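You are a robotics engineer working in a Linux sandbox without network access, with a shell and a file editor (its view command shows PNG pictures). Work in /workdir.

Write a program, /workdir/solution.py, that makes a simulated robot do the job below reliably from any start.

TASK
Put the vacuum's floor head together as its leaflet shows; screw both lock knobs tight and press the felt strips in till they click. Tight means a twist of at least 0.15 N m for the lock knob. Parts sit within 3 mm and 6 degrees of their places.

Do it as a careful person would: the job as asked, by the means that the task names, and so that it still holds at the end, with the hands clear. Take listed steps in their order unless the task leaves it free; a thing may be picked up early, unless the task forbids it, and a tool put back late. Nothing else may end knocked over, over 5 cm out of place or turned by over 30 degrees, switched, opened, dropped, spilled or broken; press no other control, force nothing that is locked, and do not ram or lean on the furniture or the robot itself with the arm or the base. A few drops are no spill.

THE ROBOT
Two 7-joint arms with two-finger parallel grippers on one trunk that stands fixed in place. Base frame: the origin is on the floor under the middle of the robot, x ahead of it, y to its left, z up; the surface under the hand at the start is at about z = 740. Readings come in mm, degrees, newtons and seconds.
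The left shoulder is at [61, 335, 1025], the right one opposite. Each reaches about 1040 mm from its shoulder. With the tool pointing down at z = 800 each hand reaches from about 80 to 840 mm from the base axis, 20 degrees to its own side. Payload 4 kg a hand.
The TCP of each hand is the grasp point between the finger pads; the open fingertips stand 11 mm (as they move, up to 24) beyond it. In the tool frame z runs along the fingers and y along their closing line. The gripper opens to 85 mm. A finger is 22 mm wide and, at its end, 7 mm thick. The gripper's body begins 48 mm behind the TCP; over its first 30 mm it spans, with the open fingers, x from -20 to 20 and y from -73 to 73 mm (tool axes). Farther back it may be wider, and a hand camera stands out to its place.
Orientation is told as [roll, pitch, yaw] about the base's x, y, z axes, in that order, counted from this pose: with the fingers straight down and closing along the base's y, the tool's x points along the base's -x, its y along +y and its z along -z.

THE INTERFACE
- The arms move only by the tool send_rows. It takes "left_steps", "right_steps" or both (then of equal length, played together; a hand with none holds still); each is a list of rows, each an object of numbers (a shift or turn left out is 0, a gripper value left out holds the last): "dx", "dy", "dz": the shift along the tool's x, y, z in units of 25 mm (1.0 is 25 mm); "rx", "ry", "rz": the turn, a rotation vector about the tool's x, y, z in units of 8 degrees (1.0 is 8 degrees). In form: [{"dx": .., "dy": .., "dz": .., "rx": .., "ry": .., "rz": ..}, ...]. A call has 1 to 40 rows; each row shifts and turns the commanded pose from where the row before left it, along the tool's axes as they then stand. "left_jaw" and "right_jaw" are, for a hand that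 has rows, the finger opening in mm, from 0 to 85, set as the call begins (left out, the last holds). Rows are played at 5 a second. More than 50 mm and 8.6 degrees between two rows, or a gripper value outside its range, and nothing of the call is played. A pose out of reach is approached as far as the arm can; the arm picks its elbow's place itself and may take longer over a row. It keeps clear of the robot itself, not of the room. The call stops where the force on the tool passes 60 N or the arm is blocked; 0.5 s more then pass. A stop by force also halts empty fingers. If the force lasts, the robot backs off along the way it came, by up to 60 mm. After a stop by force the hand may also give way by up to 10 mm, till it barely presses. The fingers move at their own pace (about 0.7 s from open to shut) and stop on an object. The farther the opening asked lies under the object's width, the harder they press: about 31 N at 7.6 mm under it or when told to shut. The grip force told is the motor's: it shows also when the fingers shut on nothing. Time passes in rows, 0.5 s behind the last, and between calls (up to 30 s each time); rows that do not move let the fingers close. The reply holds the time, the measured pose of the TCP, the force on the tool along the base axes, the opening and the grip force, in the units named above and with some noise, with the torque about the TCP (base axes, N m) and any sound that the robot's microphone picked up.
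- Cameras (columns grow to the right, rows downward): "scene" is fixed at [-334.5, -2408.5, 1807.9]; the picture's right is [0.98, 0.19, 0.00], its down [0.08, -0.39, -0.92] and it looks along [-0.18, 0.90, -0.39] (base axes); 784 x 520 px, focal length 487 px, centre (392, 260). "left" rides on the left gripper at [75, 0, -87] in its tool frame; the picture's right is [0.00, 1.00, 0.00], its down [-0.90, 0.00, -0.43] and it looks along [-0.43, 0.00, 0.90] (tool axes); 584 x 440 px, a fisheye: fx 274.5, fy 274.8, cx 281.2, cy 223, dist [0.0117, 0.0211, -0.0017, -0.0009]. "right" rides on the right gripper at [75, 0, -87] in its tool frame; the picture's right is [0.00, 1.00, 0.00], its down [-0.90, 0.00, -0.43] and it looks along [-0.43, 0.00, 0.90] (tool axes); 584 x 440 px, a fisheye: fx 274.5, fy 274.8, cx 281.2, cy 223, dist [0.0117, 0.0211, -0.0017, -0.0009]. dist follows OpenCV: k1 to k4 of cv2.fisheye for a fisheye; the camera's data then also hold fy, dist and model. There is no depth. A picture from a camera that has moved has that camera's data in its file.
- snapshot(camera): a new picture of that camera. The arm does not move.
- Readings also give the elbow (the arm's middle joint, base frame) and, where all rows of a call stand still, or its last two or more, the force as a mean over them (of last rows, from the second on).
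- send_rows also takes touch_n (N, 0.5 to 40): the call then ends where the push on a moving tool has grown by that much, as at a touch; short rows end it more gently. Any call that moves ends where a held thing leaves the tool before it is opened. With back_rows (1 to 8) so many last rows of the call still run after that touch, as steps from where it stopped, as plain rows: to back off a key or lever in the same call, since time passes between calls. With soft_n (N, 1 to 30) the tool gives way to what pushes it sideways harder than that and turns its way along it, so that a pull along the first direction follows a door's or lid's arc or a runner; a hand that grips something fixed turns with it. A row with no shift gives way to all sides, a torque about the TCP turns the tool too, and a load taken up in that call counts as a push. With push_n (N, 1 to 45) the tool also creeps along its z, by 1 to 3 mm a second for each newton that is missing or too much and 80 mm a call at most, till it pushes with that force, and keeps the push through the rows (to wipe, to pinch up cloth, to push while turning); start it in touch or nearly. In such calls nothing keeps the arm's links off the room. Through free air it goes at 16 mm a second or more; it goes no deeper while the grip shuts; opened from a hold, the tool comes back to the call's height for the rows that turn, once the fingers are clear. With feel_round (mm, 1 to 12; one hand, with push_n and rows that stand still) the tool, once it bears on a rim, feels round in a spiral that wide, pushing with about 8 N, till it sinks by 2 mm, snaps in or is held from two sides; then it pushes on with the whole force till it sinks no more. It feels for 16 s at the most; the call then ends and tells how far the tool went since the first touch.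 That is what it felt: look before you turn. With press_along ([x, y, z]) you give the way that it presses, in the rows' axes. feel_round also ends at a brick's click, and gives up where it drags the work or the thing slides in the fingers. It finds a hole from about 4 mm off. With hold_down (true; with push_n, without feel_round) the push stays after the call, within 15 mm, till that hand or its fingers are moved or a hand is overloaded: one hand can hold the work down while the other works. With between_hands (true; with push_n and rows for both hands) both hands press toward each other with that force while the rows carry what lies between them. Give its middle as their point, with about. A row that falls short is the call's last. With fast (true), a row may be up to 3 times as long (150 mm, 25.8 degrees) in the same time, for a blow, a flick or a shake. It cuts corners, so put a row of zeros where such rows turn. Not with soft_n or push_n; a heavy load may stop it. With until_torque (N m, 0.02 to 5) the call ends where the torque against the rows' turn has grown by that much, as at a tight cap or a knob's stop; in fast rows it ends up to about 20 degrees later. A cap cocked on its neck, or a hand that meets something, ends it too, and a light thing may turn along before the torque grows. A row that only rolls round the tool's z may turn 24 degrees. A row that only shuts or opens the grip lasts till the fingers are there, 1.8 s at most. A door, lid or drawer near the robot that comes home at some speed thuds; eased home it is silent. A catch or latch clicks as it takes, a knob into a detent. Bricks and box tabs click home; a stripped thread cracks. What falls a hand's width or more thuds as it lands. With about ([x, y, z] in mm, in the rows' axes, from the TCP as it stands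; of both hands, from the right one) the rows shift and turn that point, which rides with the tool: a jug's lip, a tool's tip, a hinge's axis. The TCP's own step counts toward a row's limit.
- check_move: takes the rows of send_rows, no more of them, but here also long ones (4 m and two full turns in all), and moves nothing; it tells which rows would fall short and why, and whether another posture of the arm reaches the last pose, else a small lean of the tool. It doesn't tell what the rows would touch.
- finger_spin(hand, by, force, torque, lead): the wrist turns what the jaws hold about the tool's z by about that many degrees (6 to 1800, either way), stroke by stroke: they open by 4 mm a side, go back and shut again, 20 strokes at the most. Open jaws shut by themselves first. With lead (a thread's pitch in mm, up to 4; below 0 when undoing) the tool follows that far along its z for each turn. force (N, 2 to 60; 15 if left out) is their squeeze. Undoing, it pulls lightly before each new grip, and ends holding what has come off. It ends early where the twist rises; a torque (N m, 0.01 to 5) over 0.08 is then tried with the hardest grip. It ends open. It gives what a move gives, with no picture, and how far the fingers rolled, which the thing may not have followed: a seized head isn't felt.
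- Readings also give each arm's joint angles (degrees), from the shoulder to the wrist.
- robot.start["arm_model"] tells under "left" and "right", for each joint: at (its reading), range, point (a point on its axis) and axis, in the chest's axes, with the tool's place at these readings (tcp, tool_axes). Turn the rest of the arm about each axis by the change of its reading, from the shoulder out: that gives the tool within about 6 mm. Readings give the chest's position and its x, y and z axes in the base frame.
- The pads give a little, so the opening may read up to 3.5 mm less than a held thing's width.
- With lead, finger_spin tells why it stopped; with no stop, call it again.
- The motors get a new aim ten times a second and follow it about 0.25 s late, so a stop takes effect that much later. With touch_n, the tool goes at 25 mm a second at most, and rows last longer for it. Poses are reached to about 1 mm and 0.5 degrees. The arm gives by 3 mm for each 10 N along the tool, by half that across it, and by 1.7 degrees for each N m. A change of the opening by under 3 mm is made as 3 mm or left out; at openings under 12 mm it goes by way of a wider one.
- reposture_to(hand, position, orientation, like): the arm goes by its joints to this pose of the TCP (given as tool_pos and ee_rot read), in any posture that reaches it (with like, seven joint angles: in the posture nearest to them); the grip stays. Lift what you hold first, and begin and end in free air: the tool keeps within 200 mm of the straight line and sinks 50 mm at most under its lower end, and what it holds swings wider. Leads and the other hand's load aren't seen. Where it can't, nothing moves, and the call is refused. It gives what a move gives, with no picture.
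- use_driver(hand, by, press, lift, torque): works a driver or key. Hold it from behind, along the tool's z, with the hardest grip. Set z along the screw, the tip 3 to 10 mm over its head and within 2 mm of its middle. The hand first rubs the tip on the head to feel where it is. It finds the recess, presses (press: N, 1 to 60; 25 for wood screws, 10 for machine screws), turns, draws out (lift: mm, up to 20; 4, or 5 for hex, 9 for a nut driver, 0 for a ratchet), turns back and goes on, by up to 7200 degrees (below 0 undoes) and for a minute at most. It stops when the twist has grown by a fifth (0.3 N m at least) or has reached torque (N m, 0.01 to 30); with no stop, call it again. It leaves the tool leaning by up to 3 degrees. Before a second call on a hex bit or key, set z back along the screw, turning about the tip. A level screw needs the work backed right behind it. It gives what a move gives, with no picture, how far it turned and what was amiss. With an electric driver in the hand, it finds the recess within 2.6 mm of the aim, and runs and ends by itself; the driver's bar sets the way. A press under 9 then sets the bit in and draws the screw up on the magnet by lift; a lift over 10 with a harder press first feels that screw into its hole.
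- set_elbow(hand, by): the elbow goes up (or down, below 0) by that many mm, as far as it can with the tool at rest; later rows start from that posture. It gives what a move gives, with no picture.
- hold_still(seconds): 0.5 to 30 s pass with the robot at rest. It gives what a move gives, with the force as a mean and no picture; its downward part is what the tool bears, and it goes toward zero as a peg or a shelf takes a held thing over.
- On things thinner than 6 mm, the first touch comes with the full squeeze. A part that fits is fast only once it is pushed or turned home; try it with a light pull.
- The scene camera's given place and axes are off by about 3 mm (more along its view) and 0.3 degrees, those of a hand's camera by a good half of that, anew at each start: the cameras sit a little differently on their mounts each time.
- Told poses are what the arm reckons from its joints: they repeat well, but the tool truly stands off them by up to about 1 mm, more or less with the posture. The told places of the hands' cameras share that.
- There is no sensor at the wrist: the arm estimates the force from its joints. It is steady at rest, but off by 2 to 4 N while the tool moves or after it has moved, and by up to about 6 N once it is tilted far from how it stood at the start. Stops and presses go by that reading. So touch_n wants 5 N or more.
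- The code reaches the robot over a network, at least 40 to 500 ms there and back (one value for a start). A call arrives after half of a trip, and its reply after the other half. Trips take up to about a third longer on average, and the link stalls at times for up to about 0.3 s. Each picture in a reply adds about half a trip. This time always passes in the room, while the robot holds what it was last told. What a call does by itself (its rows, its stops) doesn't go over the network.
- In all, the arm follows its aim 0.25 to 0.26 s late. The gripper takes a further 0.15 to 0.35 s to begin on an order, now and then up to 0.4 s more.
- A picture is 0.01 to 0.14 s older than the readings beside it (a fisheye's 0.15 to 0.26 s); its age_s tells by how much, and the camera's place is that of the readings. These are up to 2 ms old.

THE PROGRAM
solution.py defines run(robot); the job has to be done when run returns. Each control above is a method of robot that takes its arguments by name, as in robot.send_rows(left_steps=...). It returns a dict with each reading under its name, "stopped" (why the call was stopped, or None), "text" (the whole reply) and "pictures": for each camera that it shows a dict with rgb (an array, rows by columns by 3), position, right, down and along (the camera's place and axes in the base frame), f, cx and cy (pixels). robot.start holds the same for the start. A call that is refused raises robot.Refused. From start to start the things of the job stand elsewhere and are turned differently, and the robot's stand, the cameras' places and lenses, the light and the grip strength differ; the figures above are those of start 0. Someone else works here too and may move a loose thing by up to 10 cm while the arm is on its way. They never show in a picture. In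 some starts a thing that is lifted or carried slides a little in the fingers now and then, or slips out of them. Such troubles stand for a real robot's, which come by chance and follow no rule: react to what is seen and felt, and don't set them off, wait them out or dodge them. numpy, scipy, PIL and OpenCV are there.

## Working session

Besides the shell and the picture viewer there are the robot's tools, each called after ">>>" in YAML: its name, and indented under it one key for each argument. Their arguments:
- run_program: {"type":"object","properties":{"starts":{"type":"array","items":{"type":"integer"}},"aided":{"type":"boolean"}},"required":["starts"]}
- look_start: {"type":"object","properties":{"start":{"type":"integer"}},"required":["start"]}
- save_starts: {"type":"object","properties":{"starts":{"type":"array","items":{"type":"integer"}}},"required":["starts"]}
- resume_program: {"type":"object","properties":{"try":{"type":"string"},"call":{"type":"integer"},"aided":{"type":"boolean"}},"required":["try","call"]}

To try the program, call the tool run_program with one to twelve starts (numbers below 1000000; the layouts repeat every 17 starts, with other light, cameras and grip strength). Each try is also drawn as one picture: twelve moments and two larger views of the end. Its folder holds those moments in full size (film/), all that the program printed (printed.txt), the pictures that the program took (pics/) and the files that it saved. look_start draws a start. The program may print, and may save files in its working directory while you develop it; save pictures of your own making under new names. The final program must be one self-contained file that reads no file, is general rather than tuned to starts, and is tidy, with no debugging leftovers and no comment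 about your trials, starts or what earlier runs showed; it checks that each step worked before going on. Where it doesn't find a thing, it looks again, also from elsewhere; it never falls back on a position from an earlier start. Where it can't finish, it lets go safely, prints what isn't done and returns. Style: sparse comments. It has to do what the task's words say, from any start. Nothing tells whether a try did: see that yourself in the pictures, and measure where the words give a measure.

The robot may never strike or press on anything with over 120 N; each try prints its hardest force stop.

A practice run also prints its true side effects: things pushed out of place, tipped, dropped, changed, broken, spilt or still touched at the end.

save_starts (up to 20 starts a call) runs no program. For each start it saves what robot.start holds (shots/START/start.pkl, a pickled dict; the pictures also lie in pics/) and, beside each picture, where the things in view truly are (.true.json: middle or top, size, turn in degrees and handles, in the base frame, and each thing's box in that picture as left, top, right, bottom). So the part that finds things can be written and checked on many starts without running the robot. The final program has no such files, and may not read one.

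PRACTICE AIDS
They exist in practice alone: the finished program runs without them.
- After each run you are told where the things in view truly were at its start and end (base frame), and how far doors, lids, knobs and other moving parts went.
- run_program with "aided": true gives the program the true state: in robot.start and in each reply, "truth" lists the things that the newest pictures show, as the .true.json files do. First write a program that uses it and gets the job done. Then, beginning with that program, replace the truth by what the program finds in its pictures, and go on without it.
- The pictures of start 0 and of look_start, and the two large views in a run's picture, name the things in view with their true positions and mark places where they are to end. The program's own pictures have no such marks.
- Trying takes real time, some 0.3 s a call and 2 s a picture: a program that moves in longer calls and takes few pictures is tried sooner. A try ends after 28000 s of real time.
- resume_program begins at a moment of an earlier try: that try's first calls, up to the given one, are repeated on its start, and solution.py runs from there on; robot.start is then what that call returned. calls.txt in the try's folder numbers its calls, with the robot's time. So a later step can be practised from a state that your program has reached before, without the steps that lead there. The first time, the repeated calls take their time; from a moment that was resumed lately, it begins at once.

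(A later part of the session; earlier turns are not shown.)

```bash
cd /workdir/runs/010_start7; cut -c1-230 log.txt | grep -v -E ' cradle |at entry|at grip' | head -150
```

```text
#13 t24 calibrated left [ 1.43 -0.28  0.57  0.03 -0.06 -0.03] [0. 0. 0.] 0.73
#38 t68 calibrated right [ 2.35 -1.27 -2.84 -0.03  0.1   0.05] [ 0.87 -0.62  0.49] 0.79
#50 t90 search suction throat @[ 579.3 -318.6  749.6] y87.8 err[1.31 0.41 1.02] dyaw -0.2 tilt 0/0 true[578, -319, 766] [ 578.48 -303.86  755.81] (0.70 0.88 9448.57)
#50 t90 search lock knob @[ 580.  -225.7  749.5] y75.0 err[1.03 0.31 0.41] dyaw 76.0 tilt 0/0 true[579, -226, 755] [ 578.56 -223.86  755.81] (0.61 0.85 3042.42)
#50 t90 search lock knob @[489.1 358.4 750. ] y-105.0 err[1.09 0.38 0.85] dyaw -10.0 tilt 0/0 true[488, 358, 755] [487.19 360.23 755.81] (0.76 0.80 3507.60)
#50 t90 search felt strip @[424.6 181.8 750.2] y48.3 err[ 0.58 -0.19  0.8 ] dyaw 0.3 tilt 0/0 true[424, 182, 754] [427.   180.3  755.81] (0.77 0.91 4923.68)
#50 t90 search felt strip @[443.9 445.1 750. ] y-36.4 err[0.95 0.13 0.67] dyaw -0.4 tilt 0/0 true[443, 445, 754] [439.27 440.29 755.81] (0.78 0.86 4264.72)
#50 t90 search brush motor @[411.9 -86.3 760.1] y169.4 err[-109.37  235.65   10.91] dyaw -20.6 tilt 77/0 true[521, -330, 759] [410.7  -91.68 755.81] (0.10 0.43 107.68)
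#50 t90 search brush motor @[ 521.4 -322.8  749. ] y10.1 err[ 1.78 -0.46  0.03] dyaw 0.1 tilt 0/0 true[521, -330, 759] [ 518.46 -323.8   755.81] (0.65 0.73 3756.84)
#50 t90 search bearing block @[413.1 -94.1 750.7] y-9.7 err[ 1.16 -0.13  2.19] dyaw -0.7 tilt 0/0 true[412, -94, 766] [410.7  -91.68 755.81] (0.66 0.82 2383.97)
#50 t90 search bearing block @[781.9 -18.6 738. ] y1.6 err[370.14  92.85 -27.51] dyaw 10.6 tilt 88/0 true[412, -94, 766] [778.8   -0.08 746.81] (0.68 0.47 805.94)
#50 t90 ==== GO suction throat real 137
#54 t128 refined suction throat @[ 579.2 -318.4  750.4] y87.6 err[1.15 0.58 1.81] dyaw -0.4 tilt 0/0 true[578, -319, 766] (0.86 0.77 16406.20)
#54 t128 plan suction throat right 37.80 53.80 0.17 0.00 [  10.      0.     40.12   -0.     -0.   -180.  ]
#56 t132 before grip suction throat @[ 579.4 -319.   750.3] y87.7 err[1.36 0.01 1.75] dyaw -0.3 tilt 0/0 true[578, -319, 766] 0.90 0.75 [0.61 0.12]
#63 t140 gripped 38.10 26.60 [ 0.7  0.7 -0.2] [-0.02 -0.17 -0.35 -0.35 -0.24 -0.03]
#66 t147 in hand suction throat @[583.3  60.5 794.9] y0.1 err[ 1.27 -0.57  1.33] dyaw 0.1 tilt 0/0 true[582, 61, 811] [-0.64  0.33  0.19  0.09 -0.08 -0.  ] 0.64
#66 t147 shell [ 0.58 -0.46  0.82  0.01 -0.03  0.15] 0.71 @[550.4  59.7 752.6] y0.1 err[ 1.43 -0.23  1.65] dyaw 0.1 tilt 0/0 true[590, 60, 778]
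#70 t152 down (0 0) 4.86 [ 0.7  0.1 -1.2] [0.37 0.32 4.87 0.21 0.02 0.21] stopped in row 9 (right hand): the force on the tool changed
#72 t153 in hand suction throat @[584.   60.8 769.9] y0.1 err[ 0.97 -0.18  1.28] dyaw 0.1 tilt 0/1 true[583, 61, 786] [ 0.05  0.04  0.05  0.03 -0.03  0.17] 0.52
#72 t153 shell [-0.85  0.37 -0.24  0.02 -0.01 -0.01] 0.73 @[549.6  60.1 752.4] y0.1 err[0.57 0.12 1.42] dyaw 0.1 tilt 0/0 true[590, 60, 778]
#76 t159 down (0 0) -0.07 [-0.4  3.1  3.7] [-0.32 -0.2  -0.07  0.07  0.15  0.05] None
#81 t165 shell [ 0.49  0.05 -0.36  0.02 -0.06  0.04] 0.75 @[550.1  60.1 752.1] y0.1 err[1.03 0.2  1.11] dyaw 0.1 tilt 0/0 true[590, 60, 778]
#81 t165 seated suction throat @[583.1  60.7 756.1] y0.1 err[ 1.14 -0.3   1.54] dyaw 0.1 tilt 0/0 true[582, 61, 772] [0.07 0.56 0.02 0.1  0.14 0.02] 0.80
#81 t165 ==== GO brush motor real 206
#85 t173 refined brush motor @[ 521.2 -322.8  749.7] y9.6 err[ 1.53 -0.5   0.67] dyaw -0.4 tilt 0/0 true[521, -330, 759] (0.70 0.71 6812.22)
#85 t173 plan brush motor right 25.40 49.40 0.09 0.00 [  0.     0.    32.28  -0.    -0.   -90.  ]
#87 t177 before grip brush motor @[ 521.3 -322.8  749.5] y9.7 err[ 1.57 -0.46  0.5 ] dyaw -0.3 tilt 0/0 true[521, -330, 759] 0.76 0.70 [0.18 0.09]
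#94 t186 gripped 25.90 27.30 [1.9 3.2 0.1] [ 0.37 -0.33 -0.4   0.23  0.01 -0.46]
#97 t192 in hand brush motor @[575.2  -2.9 795.7] y-0.1 err[ 1.19 -0.81  0.62] dyaw -0.1 tilt 0/0 true[574, -10, 805] [-1.34  0.26  0.05  0.01  0.27  0.23] 0.77
#97 t192 shell [-0.12  0.06  0.19 -0.01  0.03 -0.04] 0.74 @[549.9  60.2 752.3] y0.1 err[0.92 0.23 1.29] dyaw 0.1 tilt 0/0 true[590, 60, 778]
#101 t198 down (0 0) -0.20 [0.8 2.7 4.3] [ 0.71  0.14 -0.2   0.19 -0.08 -0.12] None
#106 t204 shell [ 0.14  0.02 -0.23 -0.    0.01 -0.01] 0.76 @[550.1  60.2 752.1] y0.1 err[1.07 0.25 1.07] dyaw 0.1 tilt 0/0 true[590, 60, 778]
#106 t204 seated brush motor @[574.8  -1.  768.5] y0.0 err[0.8  0.21 0.58] dyaw 0.0 tilt 0/0 true[574, -9, 778] [-0.36  0.74 -0.04 -0.29  0.05 -0.05] 0.71
#106 t204 ==== GO idler gear real 247
#110 t212 refined idler gear @[ 432.9 -270.3  769.9] y-0.4 err[ 0.87 -0.32  0.9 ] dyaw -0.4 tilt 0/15 true[432, -270, 769] (0.73 0.67 1243.31)
#110 t212 plan idler gear right 5.80 29.80 0.03 0.00 [  -6.     0.    29.5   -0.    -0.  -180. ]
#112 t215 before grip idler gear @[ 432.7 -270.1  770.1] y-0.3 err[ 0.74 -0.14  1.06] dyaw -0.3 tilt 0/15 true[432, -270, 769] 0.77 0.82 [0.27 0.19]
#119 t225 gripped 6.10 32.30 [1.3 3.1 0.4] [-0.13  0.08 -0.26  0.38  0.3   0.05]
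#122 t230 in hand idler gear @[557.  -33.7 808.6] y0.0 err[1.01 0.29 1.62] dyaw 0.0 tilt 0/15 true[556, -34, 807] [-0.37  0.43 -0.05  0.02  0.    0.01] 0.68
#122 t230 shell [-0.54  0.06  0.25  0.03 -0.01  0.07] 0.76 @[549.5  60.3 752.3] y0.1 err[0.53 0.34 1.33] dyaw 0.1 tilt 0/0 true[590, 60, 778]
#126 t236 down (0 0) 0.33 [2.3 1.3 0.6] [ 0.09 -0.29  0.33 -0.12  0.4  -0.06] stopped in row 13 (right hand): the force on the tool change
#131 t243 shell [ 0.21  0.15 -0.41  0.01 -0.01 -0.02] 0.79 @[549.7  60.4 751.9] y0.1 err[0.73 0.47 0.87] dyaw 0.1 tilt 0/0 true[590, 60, 778]
#131 t243 seated idler gear @[556.7 -33.5 778.4] y0.7 err[ 0.75 -0.54  0.44] dyaw 0.7 tilt 0/15 true[556, -33, 778] [ 0.31  0.06  0.08 -0.34 -0.    0.54] 0.70
#131 t243 ==== GO bearing block real 287
#135 t250 refined bearing block @[412.9 -94.  750.2] y-9.2 err[ 0.88 -0.04  1.69] dyaw -0.2 tilt 0/0 true[412, -94, 766] (0.63 0.82 3720.38)
#135 t250 plan bearing block left 22 46 0.06 0.00 [  0.    -0.5   51.97  -0.    -0.   -90.  ]
#138 t261 before grip bearing block @[413.  -94.  750.2] y-9.2 err[ 0.88 -0.03  1.62] dyaw -0.2 tilt 0/0 true[412, -94, 766] 0.53 0.69 [0.07 0.27]
#145 t270 gripped 22.10 26.40 [-0.2 -0.2 -0.4] [ 0.61 -0.09 -0.03  0.06 -0.27  0.04]
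#148 t274 in hand bearing block @[533.8 -49.7 796.5] y-179.7 err[ 0.75 -0.45  0.95] dyaw 0.3 tilt 1/0 true[533, -49, 813] [-0.17  0.05 -0.07 -0.03  0.88 -0.14] 0.76
#148 t274 shell [ 0.33  0.08  0.17  0.02 -0.02 -0.25] 0.66 @[550.1  60.5 752. ] y-0.1 err[1.05 0.37 1.04] dyaw -0.1 tilt 0/0 true[590, 60, 778]
#152 t282 down (0 0) 0.35 [ 0.4  0.7 -0.3] [-0.41 -0.24  0.36 -0.07 -0.    0.07] stopped in row 20 (left hand): the force on the tool changed
#157 t288 shell [-0.24  0.06 -0.09 -0.01  0.01  0.18] 0.68 @[549.8  60.5 751.9] y0.1 err[0.81 0.56 0.88] dyaw 0.1 tilt 0/0 true[590, 60, 778]
#157 t288 seated bearing block @[532.3 -49.8 756.1] y0.4 err[ 0.11 -0.04  1.51] dyaw 0.4 tilt 1/0 true[532, -50, 772] [ 0.38 -0.34  0.14  0.67 -0.66  0.36] 0.76
#157 t288 ==== GO bearing block real 335
#161 t296 refined bearing block @[775.9 -20.8 740.3] y-37.7 err[245.08  46.55 -33.56] dyaw -37.7 tilt 96/0 true[532, -50, 772] (0.25 0.51 1092.56)
#163 t303 searched bearing block @[777.6 -16.6 751.7] y173.9 err[246.12  50.81 -20.32] dyaw -6.1 tilt 90/0 true[532, -50, 772] (0.27 0.44 1251.83)
#175 t330 searched bearing block @[802.2 302.  754.9] y-51.1 err[278.71 351.59  -1.9 ] dyaw -51.1 tilt 29/0 true[532, -50, 772] (0.91 0.30 3722.41)
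#181 t349 searched bearing block @[778.6 -12.7 751.4] y-1.1 err[247.52  54.69 -20.53] dyaw -1.1 tilt 90/0 true[532, -50, 772] (0.26 0.50 760.95)
#190 t376 searched bearing block @[777.8 -95.6 747.4] y54.0 err[257.74 -43.4  -12.04] dyaw 54.0 tilt 44/0 true[532, -50, 772] (0.73 0.26 1920.67)
#223 t450 searched bearing block @[433.  351.6 749.6] y74.3 err[0.93 0.64 1.05] dyaw 0.3 tilt 0/0 true[432, 351, 766] (0.82 0.69 6365.97)
#223 t450 plan bearing block left 22 46 0.07 0.00 [ 0.   -2.5  51.97  0.   -0.   90.  ]
#225 t460 before grip bearing block @[432.5 351.8 749.6] y74.8 err[0.57 0.75 1.02] dyaw 0.8 tilt 0/0 true[432, 351, 766] 0.74 0.78 [0.38 0.57]
#232 t469 gripped 22.10 26.30 [-0.7  1.3  0. ] [ 0.41  0.59 -0.03  0.3  -0.03  0.1 ]
#235 t474 in hand bearing block @[531.7 171.  796.8] y-0.0 err[0.85 0.04 1.21] dyaw -0.0 tilt 0/0 true[531, 171, 813] [-0.87 -0.13 -0.08  0.01  0.11  0.13] 0.48
#235 t474 shell [-0.1  -0.27  0.41 -0.01 -0.02 -0.04] 0.69 @[549.7  60.3 752.3] y0.0 err[0.71 0.27 1.34] dyaw 0.0 tilt 0/0 true[590, 60, 778]
#239 t481 down (0 0) -0.75 [0.  0.7 0.4] [-0.14 -0.36 -0.75 -0.11  0.41 -0.04] stopped in row 19 (left hand): the force on the tool changed
#244 t488 shell [ 0.    0.1  -0.28 -0.02 -0.02 -0.02] 0.71 @[549.7  60.4 752. ] y0.0 err[0.7  0.37 1.04] dyaw 0.0 tilt 0/0 true[590, 60, 778]
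#244 t488 seated bearing block @[531.8 170.6 756.1] y0.8 err[0.81 0.39 1.57] dyaw 0.8 tilt 1/0 true[531, 170, 772] [ 0.15  0.24  0.13  0.69 -0.11  0.8 ] 0.62
#244 t488 ==== GO brush roll real 541
#249 t500 refined brush roll @[ 667.3 -217.8  773.6] y0.2 err[0.28 0.18 0.63] dyaw 0.2 tilt 0/14 true[667, -218, 773] (0.85 0.63 20832.77)
#249 t500 plan brush roll right 34 50 0.04 0.00 [  0.     0.    16.55  -0.    -0.   -90.  ]
#251 t506 before grip brush roll @[ 667.8 -218.3  773.7] y0.0 err[ 0.77 -0.31  0.75] dyaw 0.0 tilt 0/14 true[667, -218, 773] 0.86 0.67 [0.7 0.2]
#258 t515 gripped 33.90 26.90 [2.  0.8 0.7] [-0.02 -0.2  -0.01  0.1  -0.09  0.27]
#261 t521 in hand brush roll @[531.6  59.3 808.8] y-0.1 err[ 0.58 -0.65  0.78] dyaw -0.1 tilt 0/14 true[531, 60, 808] [-0.72  0.15 -0.08 -0.    0.28  0.26] 0.60
#261 t521 shell [ 0.56 -0.39  0.43 -0.02  0.01  0.08] 0.75 @[550.3  60.  752.4] y0.1 err[1.26 0.04 1.41] dyaw 0.1 tilt 0/0 true[590, 60, 778]
#265 t528 down (0 0) 0.01 [0.8 0.7 2. ] [-0.29 -0.56  0.01  0.   -0.3  -0.03] stopped in row 23 (right hand): the force on the tool change
#270 t534 shell [-0.27  0.44 -0.15 -0.01  0.01  0.04] 0.74 @[550.   60.4 752.3] y0.1 err[0.99 0.52 1.26] dyaw 0.1 tilt 0/0 true[590, 60, 778]
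#270 t534 seated brush roll @[532.5  61.4 778.9] y0.1 err[ 0.46 -0.64  0.87] dyaw 0.1 tilt 0/15 true[532, 62, 778] [ 0.46  0.96  0.09  0.38 -0.   -0.02] 0.64
#270 t534 ==== GO rear wheel real 598
#274 t542 refined rear wheel @[ 512.7 -200.   776.2] y0.0 err[0.65 0.03 0.19] dyaw 0.0 tilt 0/13 true[512, -200, 776] (0.68 0.71 6497.97)
#274 t542 plan rear wheel right 13.80 37.80 0.06 0.00 [   0.      0.     32.73   -0.     -0.   -180.  ]
#276 t545 before grip rear wheel @[ 512.5 -200.1  776.4] y-0.8 err[ 0.45 -0.11  0.39] dyaw -0.8 tilt 0/13 true[512, -200, 776] 0.87 0.83 [0.31 0.79]
#283 t553 gripped 14.10 29.00 [1.1 2.8 1.1] [-0.21  0.07 -0.02 -0.15  0.    0.37]
#286 t559 in hand rear wheel @[639.6  22.  819.4] y0.1 err[0.6  0.04 0.39] dyaw 0.1 tilt 0/14 true[639, 22, 819] [-0.64  0.35 -0.1   0.09 -0.   -0.05] 0.42
#286 t559 shell [-0.5  -0.36 -0.45 -0.   -0.    0.06] 0.74 @[549.5  60.1 751.8] y0.2 err[0.49 0.2  0.83] dyaw 0.2 tilt 0/0 true[590, 60, 778]
#290 t564 down (0 0) 3.55 [-1.4  0.4 -0.3] [ 0.11 -0.47  3.55 -0.19  0.1  -0.03] stopped in row 10 (right hand): the force on the tool change
#292 t565 in hand rear wheel @[640.3  23.  799.4] y0.2 err[ 0.31 -0.02  0.36] dyaw 0.2 tilt 0/14 true[640, 23, 799] [-0.22 -0.3  -0.05  0.01  0.   -0.06] 0.49
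#292 t565 shell [ 0.28 -0.11  0.19 -0.    0.03 -0.07] 0.70 @[549.8  60.  752. ] y0.1 err[0.78 0.05 1.  ] dyaw 0.1 tilt 0/0 true[590, 60, 778]
#296 t570 down (0 0) 5.06 [0.4 1.4 0.4] [ 0.13 -0.11  5.06  0.3  -0.4   0.09] stopped in row 10 (right hand): the force on the tool change
#298 t572 in hand rear wheel @[641.3  22.5 799.6] y0.2 err[0.3  0.46 0.65] dyaw 0.2 tilt 1/14 true[641, 22, 799] [ 0.08 -0.09 -0.06 -0.01  0.   -0.03] 0.46
#298 t572 shell [-0.09  0.2  -0.12 -0.02  0.02  0.1 ] 0.71 @[549.7  60.2 751.9] y0.2 err[0.71 0.32 0.84] dyaw 0.2 tilt 0/0 true[590, 60, 778]
#302 t576 down (1.30 0) 4.95 [ 0.2  1.9 -1.3] [-0.31 -0.43  4.95 -0.29  0.1   0.03] stopped in row 10 (right hand): the force on the tool change
#304 t578 in hand rear wheel @[642.1  22.5 799.3] y0.2 err[1.08 0.48 0.33] dyaw 0.2 tilt 0/14 true[641, 22, 799] [ 0.03  0.04 -0.05 -0.02  0.   -0.02] 0.54
#304 t578 shell [ 0.07 -0.09  0.37  0.01  0.04 -0.05] 0.71 @[549.8  60.1 752.2] y0.2 err[0.8  0.2  1.19] dyaw 0.2 tilt 0/0 true[590, 60, 778]
#308 t583 down (-1.30 0) -0.20 [-1.5 -0.4  4.9] [ 0.8   0.2  -0.2  -0.07 -0.   -0.1 ] None
#313 t590 shell [-0.05  0.24 -0.1  -0.01  0.04  0.06] 0.72 @[549.8  60.3 752. ] y0.2 err[0.77 0.49 1.01] dyaw 0.2 tilt 0/0 true[590, 60, 778]
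#313 t590 seated rear wheel @[639.5  22.7 786.9] y-0.0 err[ 0.52 -0.3   0.87] dyaw -0.0 tilt 0/15 true[639, 23, 786] [-0.4   0.02  0.09  0.36 -0.   -0.24] 0.62
#313 t590 ==== GO rear wheel real 674
#317 t597 refined rear wheel @[ 512.7 -134.9  776.5] y-0.1 err[0.68 0.1  0.49] dyaw -0.1 tilt 0/15 true[512, -135, 776] (0.65 0.69 5980.33)
#317 t597 plan rear wheel left 13.80 37.80 0.04 0.00 [   0.      0.     32.73   -0.     -0.   -180.  ]
#320 t606 before grip rear wheel @[ 511.9 -134.5  776.4] y-0.9 err[-0.07  0.48  0.37] dyaw -0.9 tilt 0/15 true[512, -135, 776] 0.80 0.82 [0.85 0.78]
#327 t614 gripped 14.10 29.40 [-0.1  0.1  0.7] [ 0.33  0.05 -0.1  -0.03  0.3  -0.03]
#330 t619 in hand rear wheel @[637.9  99.  818.6] y0.2 err[-0.14 -0.03  0.61] dyaw -0.9 tilt 0/15 true[638, 99, 818] [-1.38 -0.11 -0.09  0.02  0.    0.08] 0.52
#330 t619 shell [-0.15  0.18 -0.02  0.02 -0.01 -0.24] 0.65 @[549.6  60.5 752. ] y-0.0 err[0.62 0.49 0.98] dyaw -0.0 tilt 0/0 true[590, 60, 778]
#334 t624 down (0 0) 4.97 [-0.9  0.8  0.5] [ 0.42 -0.47  4.97 -0.12  0.2   0.23] stopped in row 8 (left hand): the force on the tool changed 
#336 t626 in hand rear wheel @[640.7  98.  799.4] y0.1 err[ 0.71 -0.02  0.37] dyaw 0.1 tilt 0/15 true[640, 98, 799] [ 0.68  0.42 -0.08 -0.01 -0.    0.09] 0.56
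#336 t626 shell [-0.15 -0.14  0.03  0.03 -0.   -0.02] 0.65 @[549.5  60.4 752. ] y-0.0 err[0.47 0.32 1.03] dyaw -0.0 tilt 0/0 true[590, 60, 778]
#340 t631 down (0 0) -0.40 [-1.5  1.2  2.3] [ 0.25  0.19 -0.4  -0.01 -0.1  -0.23] None
#345 t637 shell [-0.08  0.09 -0.58 -0.01 -0.06  0.  ] 0.63 @[549.4  60.4 751.5] y-0.0 err[ 0.36 -0.58  0.51] dyaw -0.0 tilt 0/0 true[590, 61, 778]
#345 t637 seated rear wheel @[639.2  98.9 786.5] y-0.2 err[ 0.21 -0.09  0.47] dyaw -0.2 tilt 0/15 true[639, 99, 786] [-0.17  0.52  0.11 -0.13  0.   -0.13] 0.58
#345 t637 ==== GO front roller real 731
#350 t649 refined front roller @[ 432.7 -199.9  769.5] y-1.9 err[0.71 0.12 0.51] dyaw -1.9 tilt 0/15 true[432, -200, 769] (0.89 0.72 2327.39)
#350 t649 plan front roller right 19.80 43.80 0.00 0.00 [   0.      0.     30.57   -0.     -0.   -180.  ]
#352 t652 before grip front roller @[ 433.  -199.7  769.6] y-0.6 err[1.04 0.27 0.62] dyaw -0.6 tilt 0/15 true[432, -200, 769] 0.90 0.88 [0.38 1.36]
#359 t660 gripped 20.00 29.80 [2.5 3.1 1. ] [-0.53 -0.07  0.   -0.39  0.1  -0.33]
#362 t665 in hand front roller @[500.3  -9.  807. ] y-0.0 err[1.27 0.02 1.05] dyaw -1.0 tilt 0/16 true[499, -9, 806] [-0.97  0.09 -0.1   0.01 -0.   -0.04] 0.83
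#362 t665 shell [ 0.59 -0.24  0.47  0.01 -0.01  0.25] 0.72 @[549.9  60.2 752. ] y0.2 err[ 0.94 -0.65  1.04] dyaw 0.2 tilt 0/0 true[590, 61, 778]
#366 t671 down (0 0) 0.31 [-0.4  1.7  1.7] [ 0.34 -0.23  0.31 -0.01  0.1  -0.18] stopped in row 13 (right hand): the force on the tool change
#371 t677 shell [ 0.14  0.21 -0.13 -0.01  0.   -0.03] 0.72 @[550.1  60.4 751.9] y0.2 err[ 1.08 -0.45  0.89] dyaw 0.2 tilt 0/0 true[590, 61, 778]
#371 t677 seated front roller @[500.4  -9.9 788.5] y-0.1 err[ 0.42 -0.89  0.52] dyaw -1.1 tilt 0/15 true[500, -9, 788] [ 0.11 -0.14  0.02  0.01 -0.   -0.27] 0.69
#371 t677 ==== GO front roller real 772
#375 t684 refined front roller @[ 432.8 -134.8  769.6] y-0.4 err[0.81 0.19 0.57] dyaw -0.4 tilt 0/15 true[432, -135, 769] (0.90 0.76 2378.68)
#375 t684 plan front roller left 19.80 43.80 0.01 0.00 [   0.      0.     30.57   -0.     -0.   -180.  ]
#378 t692 before grip front roller @[ 432.3 -134.8  769.8] y-0.2 err[0.34 0.16 0.85] dyaw -0.2 tilt 0/15 true[432, -135, 769] 0.89 0.79 [0.56 0.21]
#385 t701    stop  stopped in row 3 (left hand): the held thing left the tool; the commanded pose is now the measured one
#385 t701 gripped 11.50 0.10 [0.  0.6 0.8] [-0.47  0.23  2.88  0.21 -0.    0.17]
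#385 t701 TROUBLE the front roller was not gripped well
#388 t705 ==== GO front roller real 796
#395 t719 refined front roller @[ 432.7 -135.4  769.6] y-0.4 err[ 0.73 -0.44  0.61] dyaw -0.4 tilt 0/15 true[432, -135, 769] (0.91 0.71 2272.34)
#395 t719 plan front roller left 19.80 43.80 0.02 0.00 [   0.      0.     30.57   -0.     -0.   -180.  ]
#398 t731 before grip front roller @[ 432.7 -135.5  769.9] y-0.4 err[ 0.69 -0.49  0.95] dyaw -0.4 tilt 0/15 true[432, -135, 769] 0.92 0.82 [0.35 0.02]
#405 t739 gripped 19.50 26.30 [0.5 0.8 0.9] [ 0.59  0.19 -0.12  0.    0.1   0.19]
#408 t744 in hand front roller @[500.4 132.1 805.1] y0.3 err[0.38 0.13 1.11] dyaw -0.7 tilt 0/15 true[500, 132, 804] [-1.28 -0.28 -0.1  -0.01 -0.    0.01] 0.88
#408 t744 shell [-0.57 -0.07 -0.15 -0.02 -0.03 -0.12] 0.68 @[549.5  60.3 751.7] y0.1 (no truth)
#412 t750 down (0 0) 0.75 [ 0.2 -0.1  0.4] [ 0.1   0.49  0.75  0.11 -0.    0.03] stopped in row 14 (left hand): the force on the tool changed
#417 t757 shell [ 0.42 -0.04  0.02 -0.04 -0.05 -0.05] 0.71 @[549.9  60.3 751.7] y0.0 (no truth)
#417 t757 seated front roller @[499.9 130.3 788.3] y-0.2 err[ 0.93 -0.75  0.28] dyaw -0.2 tilt 0/15 true[499, 131, 788] [ 0.07 -0.06  0.05  0.04 -0.   -0.18] 0.43
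#417 t757 ==== GO sole plate real 843
#421 t764 refined sole plate @[574.6 338.2 764.4] y-0.1 err[0.59 0.19 1.34] dyaw -0.1 tilt 0/0 true[601, 338, 769] (0.81 0.80 120105.10)
#421 t764 plan sole plate left 7.60 31.60 0.10 0.00 [17.    0.   29.73  0.   -0.   90.  ]
#423 t768 shell [ 0.26  0.44  0.2  -0.04 -0.03  0.05] 0.68 @[550.2  60.8 751.8] y0.1 err[1.14 0.84 0.85] dyaw 0.1 tilt 0/0 true[590, 60, 778]
#425 t772 before grip sole plate @[575.  338.6 764.8] y-0.0 err[1.   0.6  1.79] dyaw -0.0 tilt 0/0 true[601, 338, 769] 0.85 0.78 [0.74 0.21]
#432 t781 gripped 8.00 34.20 [-0.2  0.4  0. ] [ 0.41  0.03  0.6   0.18 -0.36 -0.06]
#435 t786 in hand sole plate @[551.6  61.6 812. ] y0.0 err[ 0.57 -0.38  2.06] dyaw 0.0 tilt 0/0 true[578, 62, 816] [-0.33  0.02  0.26  0.14 -0.02  0.01] 0.77
#439 t794 down (0 0) 0.77 [-0.6  0.1 -0.8] [-0.11  0.08  0.77  0.26  0.08  0.02] stopped in row 21 (left hand): the force on the tool changed
#444 t800 shell [ 0.75 -0.23  0.67  0.04 -0.04 -0.05] 0.70 @[550.9  60.6 752.5] y0.0 err[1.87 0.56 1.52] dyaw 0.0 tilt 0/0 true[590, 60, 778]
#444 t800 seated sole plate @[550.8  60.4 792.5] y-0.0 err[0.77 0.41 1.57] dyaw -0.0 tilt 0/0 true[577, 60, 797] [-0.08 -0.11 -0.04  0.1  -0.22 -0.04] 0.73
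#444 t800 ==== GO lock knob real 891
#449 t812 refined lock knob @[ 579.9 -226.   750.3] y75.0 err[0.95 0.04 1.15] dyaw 76.0 tilt 0/0 true[579, -226, 755] (0.61 0.78 3556.71)
```

View /workdir/runs/010_start7/film.png

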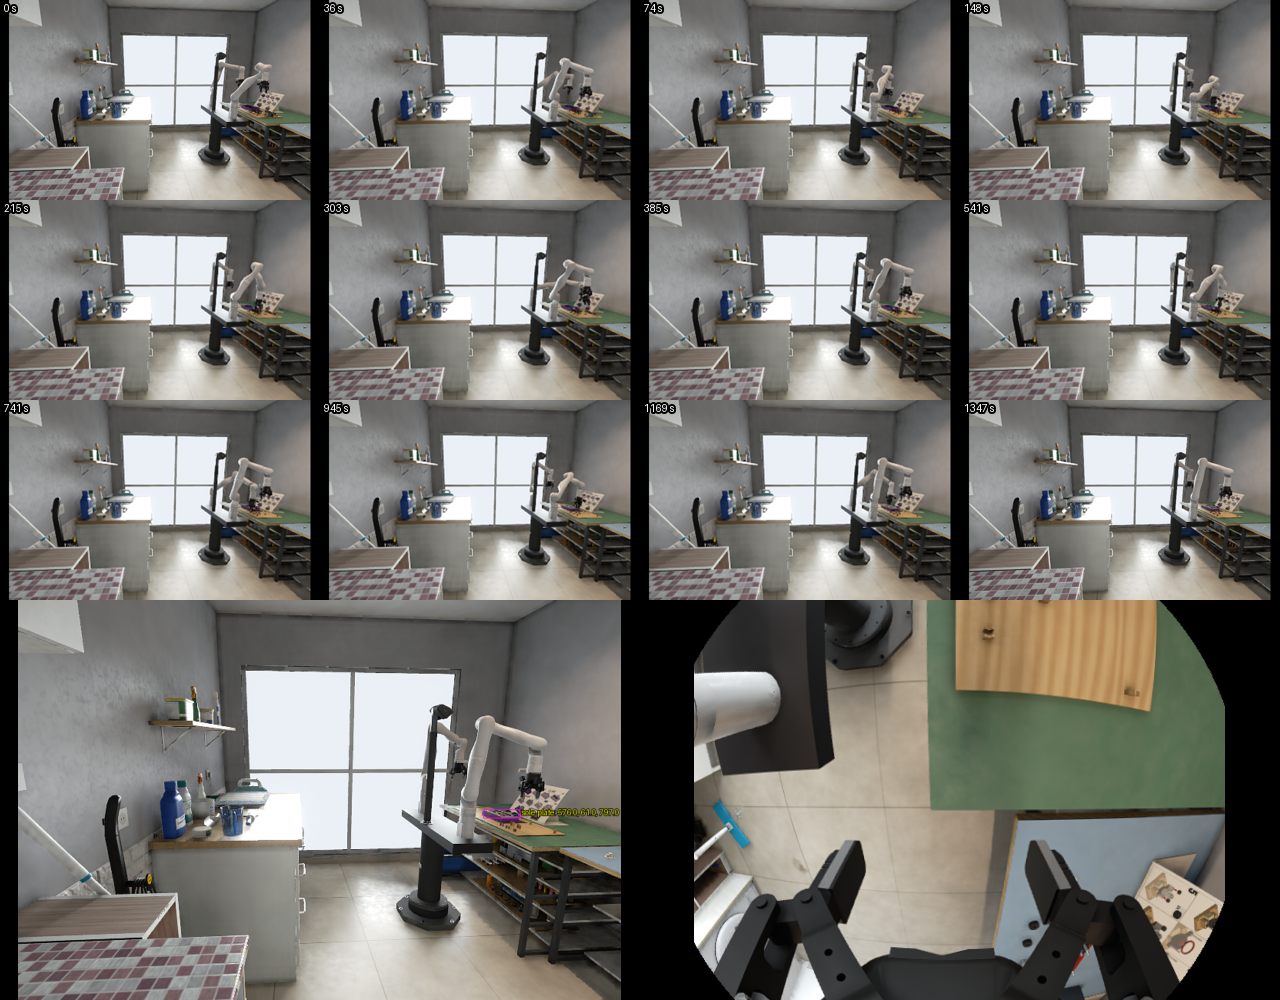

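```bash
cd /workdir/runs/010_start7; sed -n '/GO lock knob/,$p' log.txt | grep -v -E 'at entry|at grip|^(left|right)_(ee|joint|elbow|finger_force)|^chest|^t:|^right_ft_torque_x' | cut -c1-250 | awk '!/^left_/ || 1' | head -150
```

```text
#444 t800 ==== GO lock knob real 891
#449 t812 refined lock knob @[ 579.9 -226.   750.3] y75.0 err[0.95 0.04 1.15] dyaw 76.0 tilt 0/0 true[579, -226, 755] (0.61 0.78 3556.71)
#449 t812 plan lock knob right 25.40 49.40 0.03 0.00 [  0.     0.    26.78  -0.    -0.   -90.  ]
#451 t816 before grip lock knob @[ 580.  -225.9  750. ] y75.0 err[0.97 0.07 0.88] dyaw 76.0 tilt 0/0 true[579, -226, 755] 0.66 0.76 [0.28 0.03]
#458 t826 gripped 25.90 33.40 [ 0.7  1.6 -1. ] [-0.27 -0.09 -0.26 -0.09  0.14  0.4 ]
#461 t831 in hand lock knob @[600.9 -39.5 813.7] y14.9 err[ 0.87 -0.55  0.55] dyaw -89.1 tilt 0/0 true[600, -39, 819] [-0.97  0.3   0.09  0.02  0.05 -0.  ] 0.61
#461 t831 shell [-0.4  -0.34 -0.92  0.   -0.02  0.05] 0.81 @[550.5  60.2 751.6] y0.1 err[1.46 0.25 0.59] dyaw 0.1 tilt 0/0 true[590, 60, 778]
#465 t837 down (0 0) 7.20 [2.5 1.1 1.4] [ 0.26 -0.01  7.2  -0.31  0.01  0.43] stopped in row 13 (right hand): the force on the tool change
#466 t886    reply finger_spin ['fingers rolled: 720.0', 'strokes: 5']
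#466 t886 spin t: 886.0
left_tool_pos: [381.2, 429.7, 1021.3]
left_ft_force: [-0.3, 0.0, -0.2]
left_mean force: [-0.35, -0.03, -0.18]
left_ft_torque: [0.13, 0.03, 0.05]
left_finger_gap: 85.1
right_tool_pos: [597.2, -38.9, 826.9]
right_ft_force: [0.5, 2.8, -1.8]
right_mean force: [0.75, 3.08, -1.64]
right_ft_torque: [-0.36, -0.08, 0.06]
right_finger_gap: 38.7
fingers rolled: 720.0
strokes: 5
#467 t886 spun lock knob @[597.5 -38.8 800.8] y-165.4 err[0.48 0.26 1.67] dyaw -88.4 tilt 1/0 true[597, -39, 805]
#468 t945    reply finger_spin ['fingers rolled: 720.0', 'strokes: 5']
#468 t945 spin t: 945.2
left_tool_pos: [381.1, 429.7, 1021.3]
left_ft_force: [0.2, 0.7, 0.1]
left_mean force: [0.16, 0.57, -0.01]
left_ft_torque: [0.01, 0.1, 0.05]
left_finger_gap: 85.1
right_tool_pos: [597.0, -39.1, 825.0]
right_ft_force: [-0.2, 2.6, -1.2]
right_mean force: [-0.17, 2.54, -1.11]
right_ft_torque: [-0.28, -0.13, -0.16]
right_finger_gap: 38.7
fingers rolled: 720.0
strokes: 5
#469 t945 spun lock knob @[596.8 -39.  798.9] y-165.4 err[0.86 0.06 1.79] dyaw -87.4 tilt 1/0 true[596, -39, 803]
#470 t1006    reply finger_spin ['fingers rolled: 720.0', 'strokes: 5']
#470 t1006 spin t: 1005.8
left_tool_pos: [381.1, 429.7, 1021.3]
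left_ft_force: [0.2, 1.8, -0.2]
left_mean force: [0.2, 1.8, -0.15]
left_ft_torque: [-0.11, 0.05, 0.05]
left_finger_gap: 85.1
right_tool_pos: [596.7, -39.4, 823.1]
right_ft_force: [1.5, 2.7, 1.0]
right_mean force: [1.5, 2.75, 0.8]
right_ft_torque: [-0.25, -0.08, 0.1]
right_finger_gap: 38.7
fingers rolled: 720.0
strokes: 5
#471 t1006 spun lock knob @[596.6 -39.4 797. ] y-165.7 err[ 0.66 -0.28  1.88] dyaw -86.7 tilt 1/0 true[596, -39, 801]
#476 t1012 shell [-0.65  0.17  1.02  0.08  0.07 -0.05] 0.73 @[549.8  60.4 752.6] y0.0 err[ 0.84 -0.65  1.55] dyaw 0.0 tilt 0/0 true[590, 61, 778]
#476 t1012 seated lock knob @[597.1 -38.9 795.3] y0.0 err[1.13 0.02 0.22] dyaw 79.0 tilt 0/0 true[596, -39, 801] [-0.75  0.72 -0.09  0.43  0.05 -0.  ] 0.74
#476 t1012 ==== GO lock knob real 1213
#481 t1025 refined lock knob @[488.6 358.2 749.8] y-105.0 err[0.55 0.22 0.75] dyaw -10.0 tilt 0/0 true[488, 358, 755] (0.72 0.76 3950.96)
#481 t1025 plan lock knob left 25.40 49.40 0.03 0.00 [  0.     0.    26.78  -0.    -0.   -90.  ]
#483 t1029 before grip lock knob @[488.4 358.4 749.5] y-105.0 err[0.44 0.39 0.39] dyaw -10.0 tilt 0/0 true[488, 358, 755] 0.71 0.71 [0.41 0.11]
#490 t1039 gripped 25.60 30.10 [-1.3  0.3 -0.3] [ 0.44  0.25 -0.17  0.2  -0.29  0.08]
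#493 t1044 in hand lock knob @[597.5 161.4 813.6] y-150.2 err[0.56 0.37 0.47] dyaw -10.2 tilt 0/0 true[597, 161, 819] [-1.3  -0.11  0.03  0.06  0.    0.  ] 0.60
#493 t1044 shell [-0.2   0.52  0.38  0.01 -0.04 -0.18] 0.71 @[549.6  60.8 752.8] y-0.2 err[ 0.63 -0.27  1.82] dyaw -0.2 tilt 0/0 true[590, 61, 778]
#497 t1050 down (0 0) 5.51 [-0.5  1.4  0.3] [ 0.4  -0.3   5.51 -0.06  0.38 -0.04] stopped in row 14 (left hand): the force on the tool changed
#498 t1109    reply finger_spin ['fingers rolled: 720.0', 'strokes: 6']
#498 t1109 spin t: 1108.8
left_tool_pos: [597.3, 160.8, 826.0]
left_ft_force: [-0.5, 0.6, -0.7]
left_mean force: [-0.61, 0.54, -0.72]
left_ft_torque: [-0.09, -0.15, 0.09]
left_finger_gap: 38.4
right_tool_pos: [380.1, -429.5, 1020.0]
right_ft_force: [1.8, 1.9, 0.6]
right_mean force: [1.82, 1.94, 0.65]
right_ft_torque: [-0.2, 0.17, -0.05]
right_finger_gap: 85.1
fingers rolled: 720.0
strokes: 6
#499 t1109 spun lock knob @[596.8 161.5 799.4] y-149.9 err[-0.16  0.52  0.25] dyaw -13.9 tilt 0/0 true[597, 161, 805]
#500 t1169    reply finger_spin ['fingers rolled: 720.0', 'strokes: 6']
#500 t1169 spin t: 1168.7
left_tool_pos: [597.6, 160.7, 823.6]
left_ft_force: [1.2, 0.2, -0.7]
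left_mean force: [1.11, 0.25, -0.65]
left_ft_torque: [-0.11, 0.14, 0.09]
left_finger_gap: 38.4
right_tool_pos: [380.1, -429.5, 1020.0]
right_ft_force: [1.9, 1.7, -1.4]
right_mean force: [1.84, 1.72, -1.33]
right_ft_torque: [-0.08, 0.14, 0.04]
right_finger_gap: 85.1
fingers rolled: 720.0
strokes: 6
#501 t1169 spun lock knob @[597.  161.2 797. ] y-150.8 err[ 0.09  0.23 -0.15] dyaw -15.8 tilt 1/0 true[597, 161, 803]
#502 t1228    reply finger_spin ['fingers rolled: 720.0', 'strokes: 6']
#502 t1228 spin t: 1227.6
left_tool_pos: [597.5, 161.0, 821.1]
left_ft_force: [0.7, 0.7, -0.1]
left_mean force: [0.59, 0.65, -0.14]
left_ft_torque: [0.03, 0.02, 0.05]
left_finger_gap: 38.4
right_tool_pos: [380.1, -429.5, 1020.0]
right_ft_force: [-0.5, 3.0, 0.2]
right_mean force: [-0.49, 3.0, 0.23]
right_ft_torque: [-0.32, -0.18, -0.01]
right_finger_gap: 85.1
fingers rolled: 720.0
strokes: 6
#503 t1228 spun lock knob @[596.8 161.2 794.4] y-150.5 err[-0.1   0.32 -0.65] dyaw -15.5 tilt 1/0 true[597, 161, 801]
#508 t1234 shell [ 0.11 -0.38 -0.2   0.01 -0.03 -0.13] 0.74 @[549.7  60.5 752.6] y-0.3 err[ 0.72 -0.76  1.66] dyaw -0.3 tilt 0/0 true[590, 61, 778]
#508 t1234 seated lock knob @[597.5 160.9 795.5] y-0.3 err[ 0.46 -0.14  0.44] dyaw -45.3 tilt 0/0 true[597, 161, 801] [-0.77  0.69 -0.15  0.35  0.01 -0.  ] 0.75
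#508 t1234 ==== GO felt strip real 1502
#512 t1241 refined felt strip @[424.6 182.  749.9] y48.2 err[ 0.64 -0.03  0.58] dyaw 0.2 tilt 0/0 true[424, 182, 754] (0.81 0.92 6146.18)
#512 t1241 plan felt strip right 11.70 35.70 0.10 0.00 [  0.     0.    29.85  -0.    -0.   -90.  ]
#515 t1252 before grip felt strip @[424.6 182.3 749.9] y48.4 err[0.55 0.25 0.59] dyaw 0.4 tilt 0/0 true[424, 182, 754] 0.92 0.97 [0.3  0.27]
#522 t1262 gripped 12.00 22.10 [-0.3  1.9  1.1] [ 0.4  -0.54  0.2   0.01  0.06 -0.03]
#525 t1267 in hand felt strip @[566.2   2.2 806.6] y-0.3 err[1.21 0.22 1.22] dyaw -0.3 tilt 0/0 true[565, 2, 810] [-0.91  0.38 -0.07  0.03 -0.17 -0.  ] 0.86
#525 t1267 shell [ 0.17 -0.04 -0.77 -0.02 -0.    0.03] 0.79 @[549.9  60.4 751.9] y-0.3 err[ 0.89 -0.77  0.92] dyaw -0.3 tilt 0/0 true[590, 61, 778]
#529 t1272 down (0 0) 2.39 [1.5 2.  0.7] [-0.09 -0.14  2.39 -0.13  0.11 -0.03] stopped in row 10 (right hand): the force on the tool change
#531 t1274 in hand felt strip @[566.1   2.7 804.4] y-0.2 err[ 1.14 -0.25  1.06] dyaw -0.2 tilt 0/0 true[565, 3, 808] [ 0.02 -0.01 -0.04  0.03 -0.03 -0.09] 0.81
#531 t1274 shell [-0.08  0.02  0.76 -0.01 -0.01 -0.1 ] 0.80 @[549.8  60.4 752.7] y-0.4 err[ 1.81 -0.81  1.7 ] dyaw -0.4 tilt 0/0 true[589, 61, 778]
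#535 t1279 down (0 0) 1.86 [2.2 2.4 2. ] [ 0.06 -0.33  1.86  0.14 -0.16 -0.14] stopped in row 11 (right hand): the force on the tool change
#537 t1280 in hand felt strip @[566.9   3.2 805.6] y-0.6 err[0.92 0.22 1.24] dyaw 0.4 tilt 0/0 true[566, 3, 809] [ 0.03  0.05 -0.04  0.01  0.01  0.09] 0.87
#537 t1280 shell [-0.   -0.46 -0.49  0.01 -0.02 -0.06] 0.80 @[549.8  60.  752.2] y-0.4 err[ 1.79 -1.31  1.22] dyaw -0.4 tilt 0/0 true[589, 61, 778]
#541 t1286 down (1.30 0) 2.49 [0.4 4.  1. ] [-1.05 -0.55  2.49  0.13 -0.16 -0.17] stopped in row 10 (right hand): the force on the tool change
#543 t1287 in hand felt strip @[567.    4.1 805.2] y-0.6 err[0.96 0.06 0.86] dyaw 0.4 tilt 0/0 true[566, 4, 809] [ 0.02 -0.02 -0.04 -0.01  0.01 -0.04] 0.90
#543 t1287 shell [ 0.3   1.61  0.67 -0.01 -0.03 -0.03] 0.76 @[550.1  61.6 752.9] y-0.5 err[ 2.09 -0.73  1.91] dyaw -0.5 tilt 0/0 true[589, 62, 778]
#547 t1292 down (-1.30 0) 1.74 [1.2 2.5 1.5] [ 0.95 -0.28  1.75  0.13 -0.18 -0.1 ] stopped in row 9 (right hand): the force on the tool changed
#552 t1298 shell [-0.12 -0.1  -0.09  0.03 -0.05  0.03] 0.79 @[550.   61.5 752.8] y-0.4 err[ 1.95 -0.82  1.85] dyaw -0.4 tilt 0/0 true[589, 62, 778]
#552 t1298 seated felt strip @[566.9   3.  796. ] y-0.2 err[ 0.9   0.03 -0.37] dyaw 0.8 tilt 0/0 true[566, 3, 801] [ 0.38 -0.36  0.18 -0.44  0.02  0.27] 0.80
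#552 t1298 ==== GO felt strip real 1572
#557 t1310 refined felt strip @[443.4 445.1 749. ] y-36.4 err[ 0.39  0.05 -0.36] dyaw -0.4 tilt 0/0 true[443, 445, 754] (0.84 0.71 6048.16)
#557 t1310 plan felt strip left 11.70 35.70 0.03 0.00 [  0.     0.    29.85  -0.    -0.   -90.  ]
#559 t1313 before grip felt strip @[443.4 444.9 749. ] y-36.3 err[ 0.41 -0.1  -0.36] dyaw -0.3 tilt 0/0 true[443, 445, 754] 0.93 0.95 [0.16 0.05]
#566 t1323 gripped 12.00 24.30 [-0.3  1.  -0.6] [ 0.26 -0.15  0.36  0.02  0.06  0.13]
#569 t1328 in hand felt strip @[567.8 118.4 807.4] y-1.0 err[ 0.75 -0.6   0.07] dyaw -0.0 tilt 1/0 true[567, 119, 812] [-1.05  0.14 -0.1  -0.   -0.3   0.05] 0.85
#569 t1328 shell [-0.51 -0.07 -0.03  0.07 -0.02 -0.2 ] 0.70 @[549.4  61.4 752.8] y-0.6 err[ 1.42 -1.07  1.79] dyaw -0.6 tilt 0/0 true[589, 62, 778]
#573 t1334 down (0 0) 0.63 [-0.1 -0.1 -0.1] [ 0.64 -0.09  0.63  0.    0.24 -0.32] stopped in row 10 (left hand): the force on the tool changed
#578 t1340 shell [ 0.13  0.43  0.2   0.02 -0.02  0.02] 0.70 @[549.6  61.8 753.1] y-0.6 err[ 1.55 -0.63  2.07] dyaw -0.6 tilt 0/0 true[589, 62, 778]
#578 t1340 seated felt strip @[567.3 118.8 796.2] y-1.3 err[ 0.34 -1.18 -0.14] dyaw -0.3 tilt 1/0 true[567, 120, 801] [ 0.19 -0.83  0.13 -0.51  0.02 -0.73] 0.75
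#580 t1348 END real 1612
```

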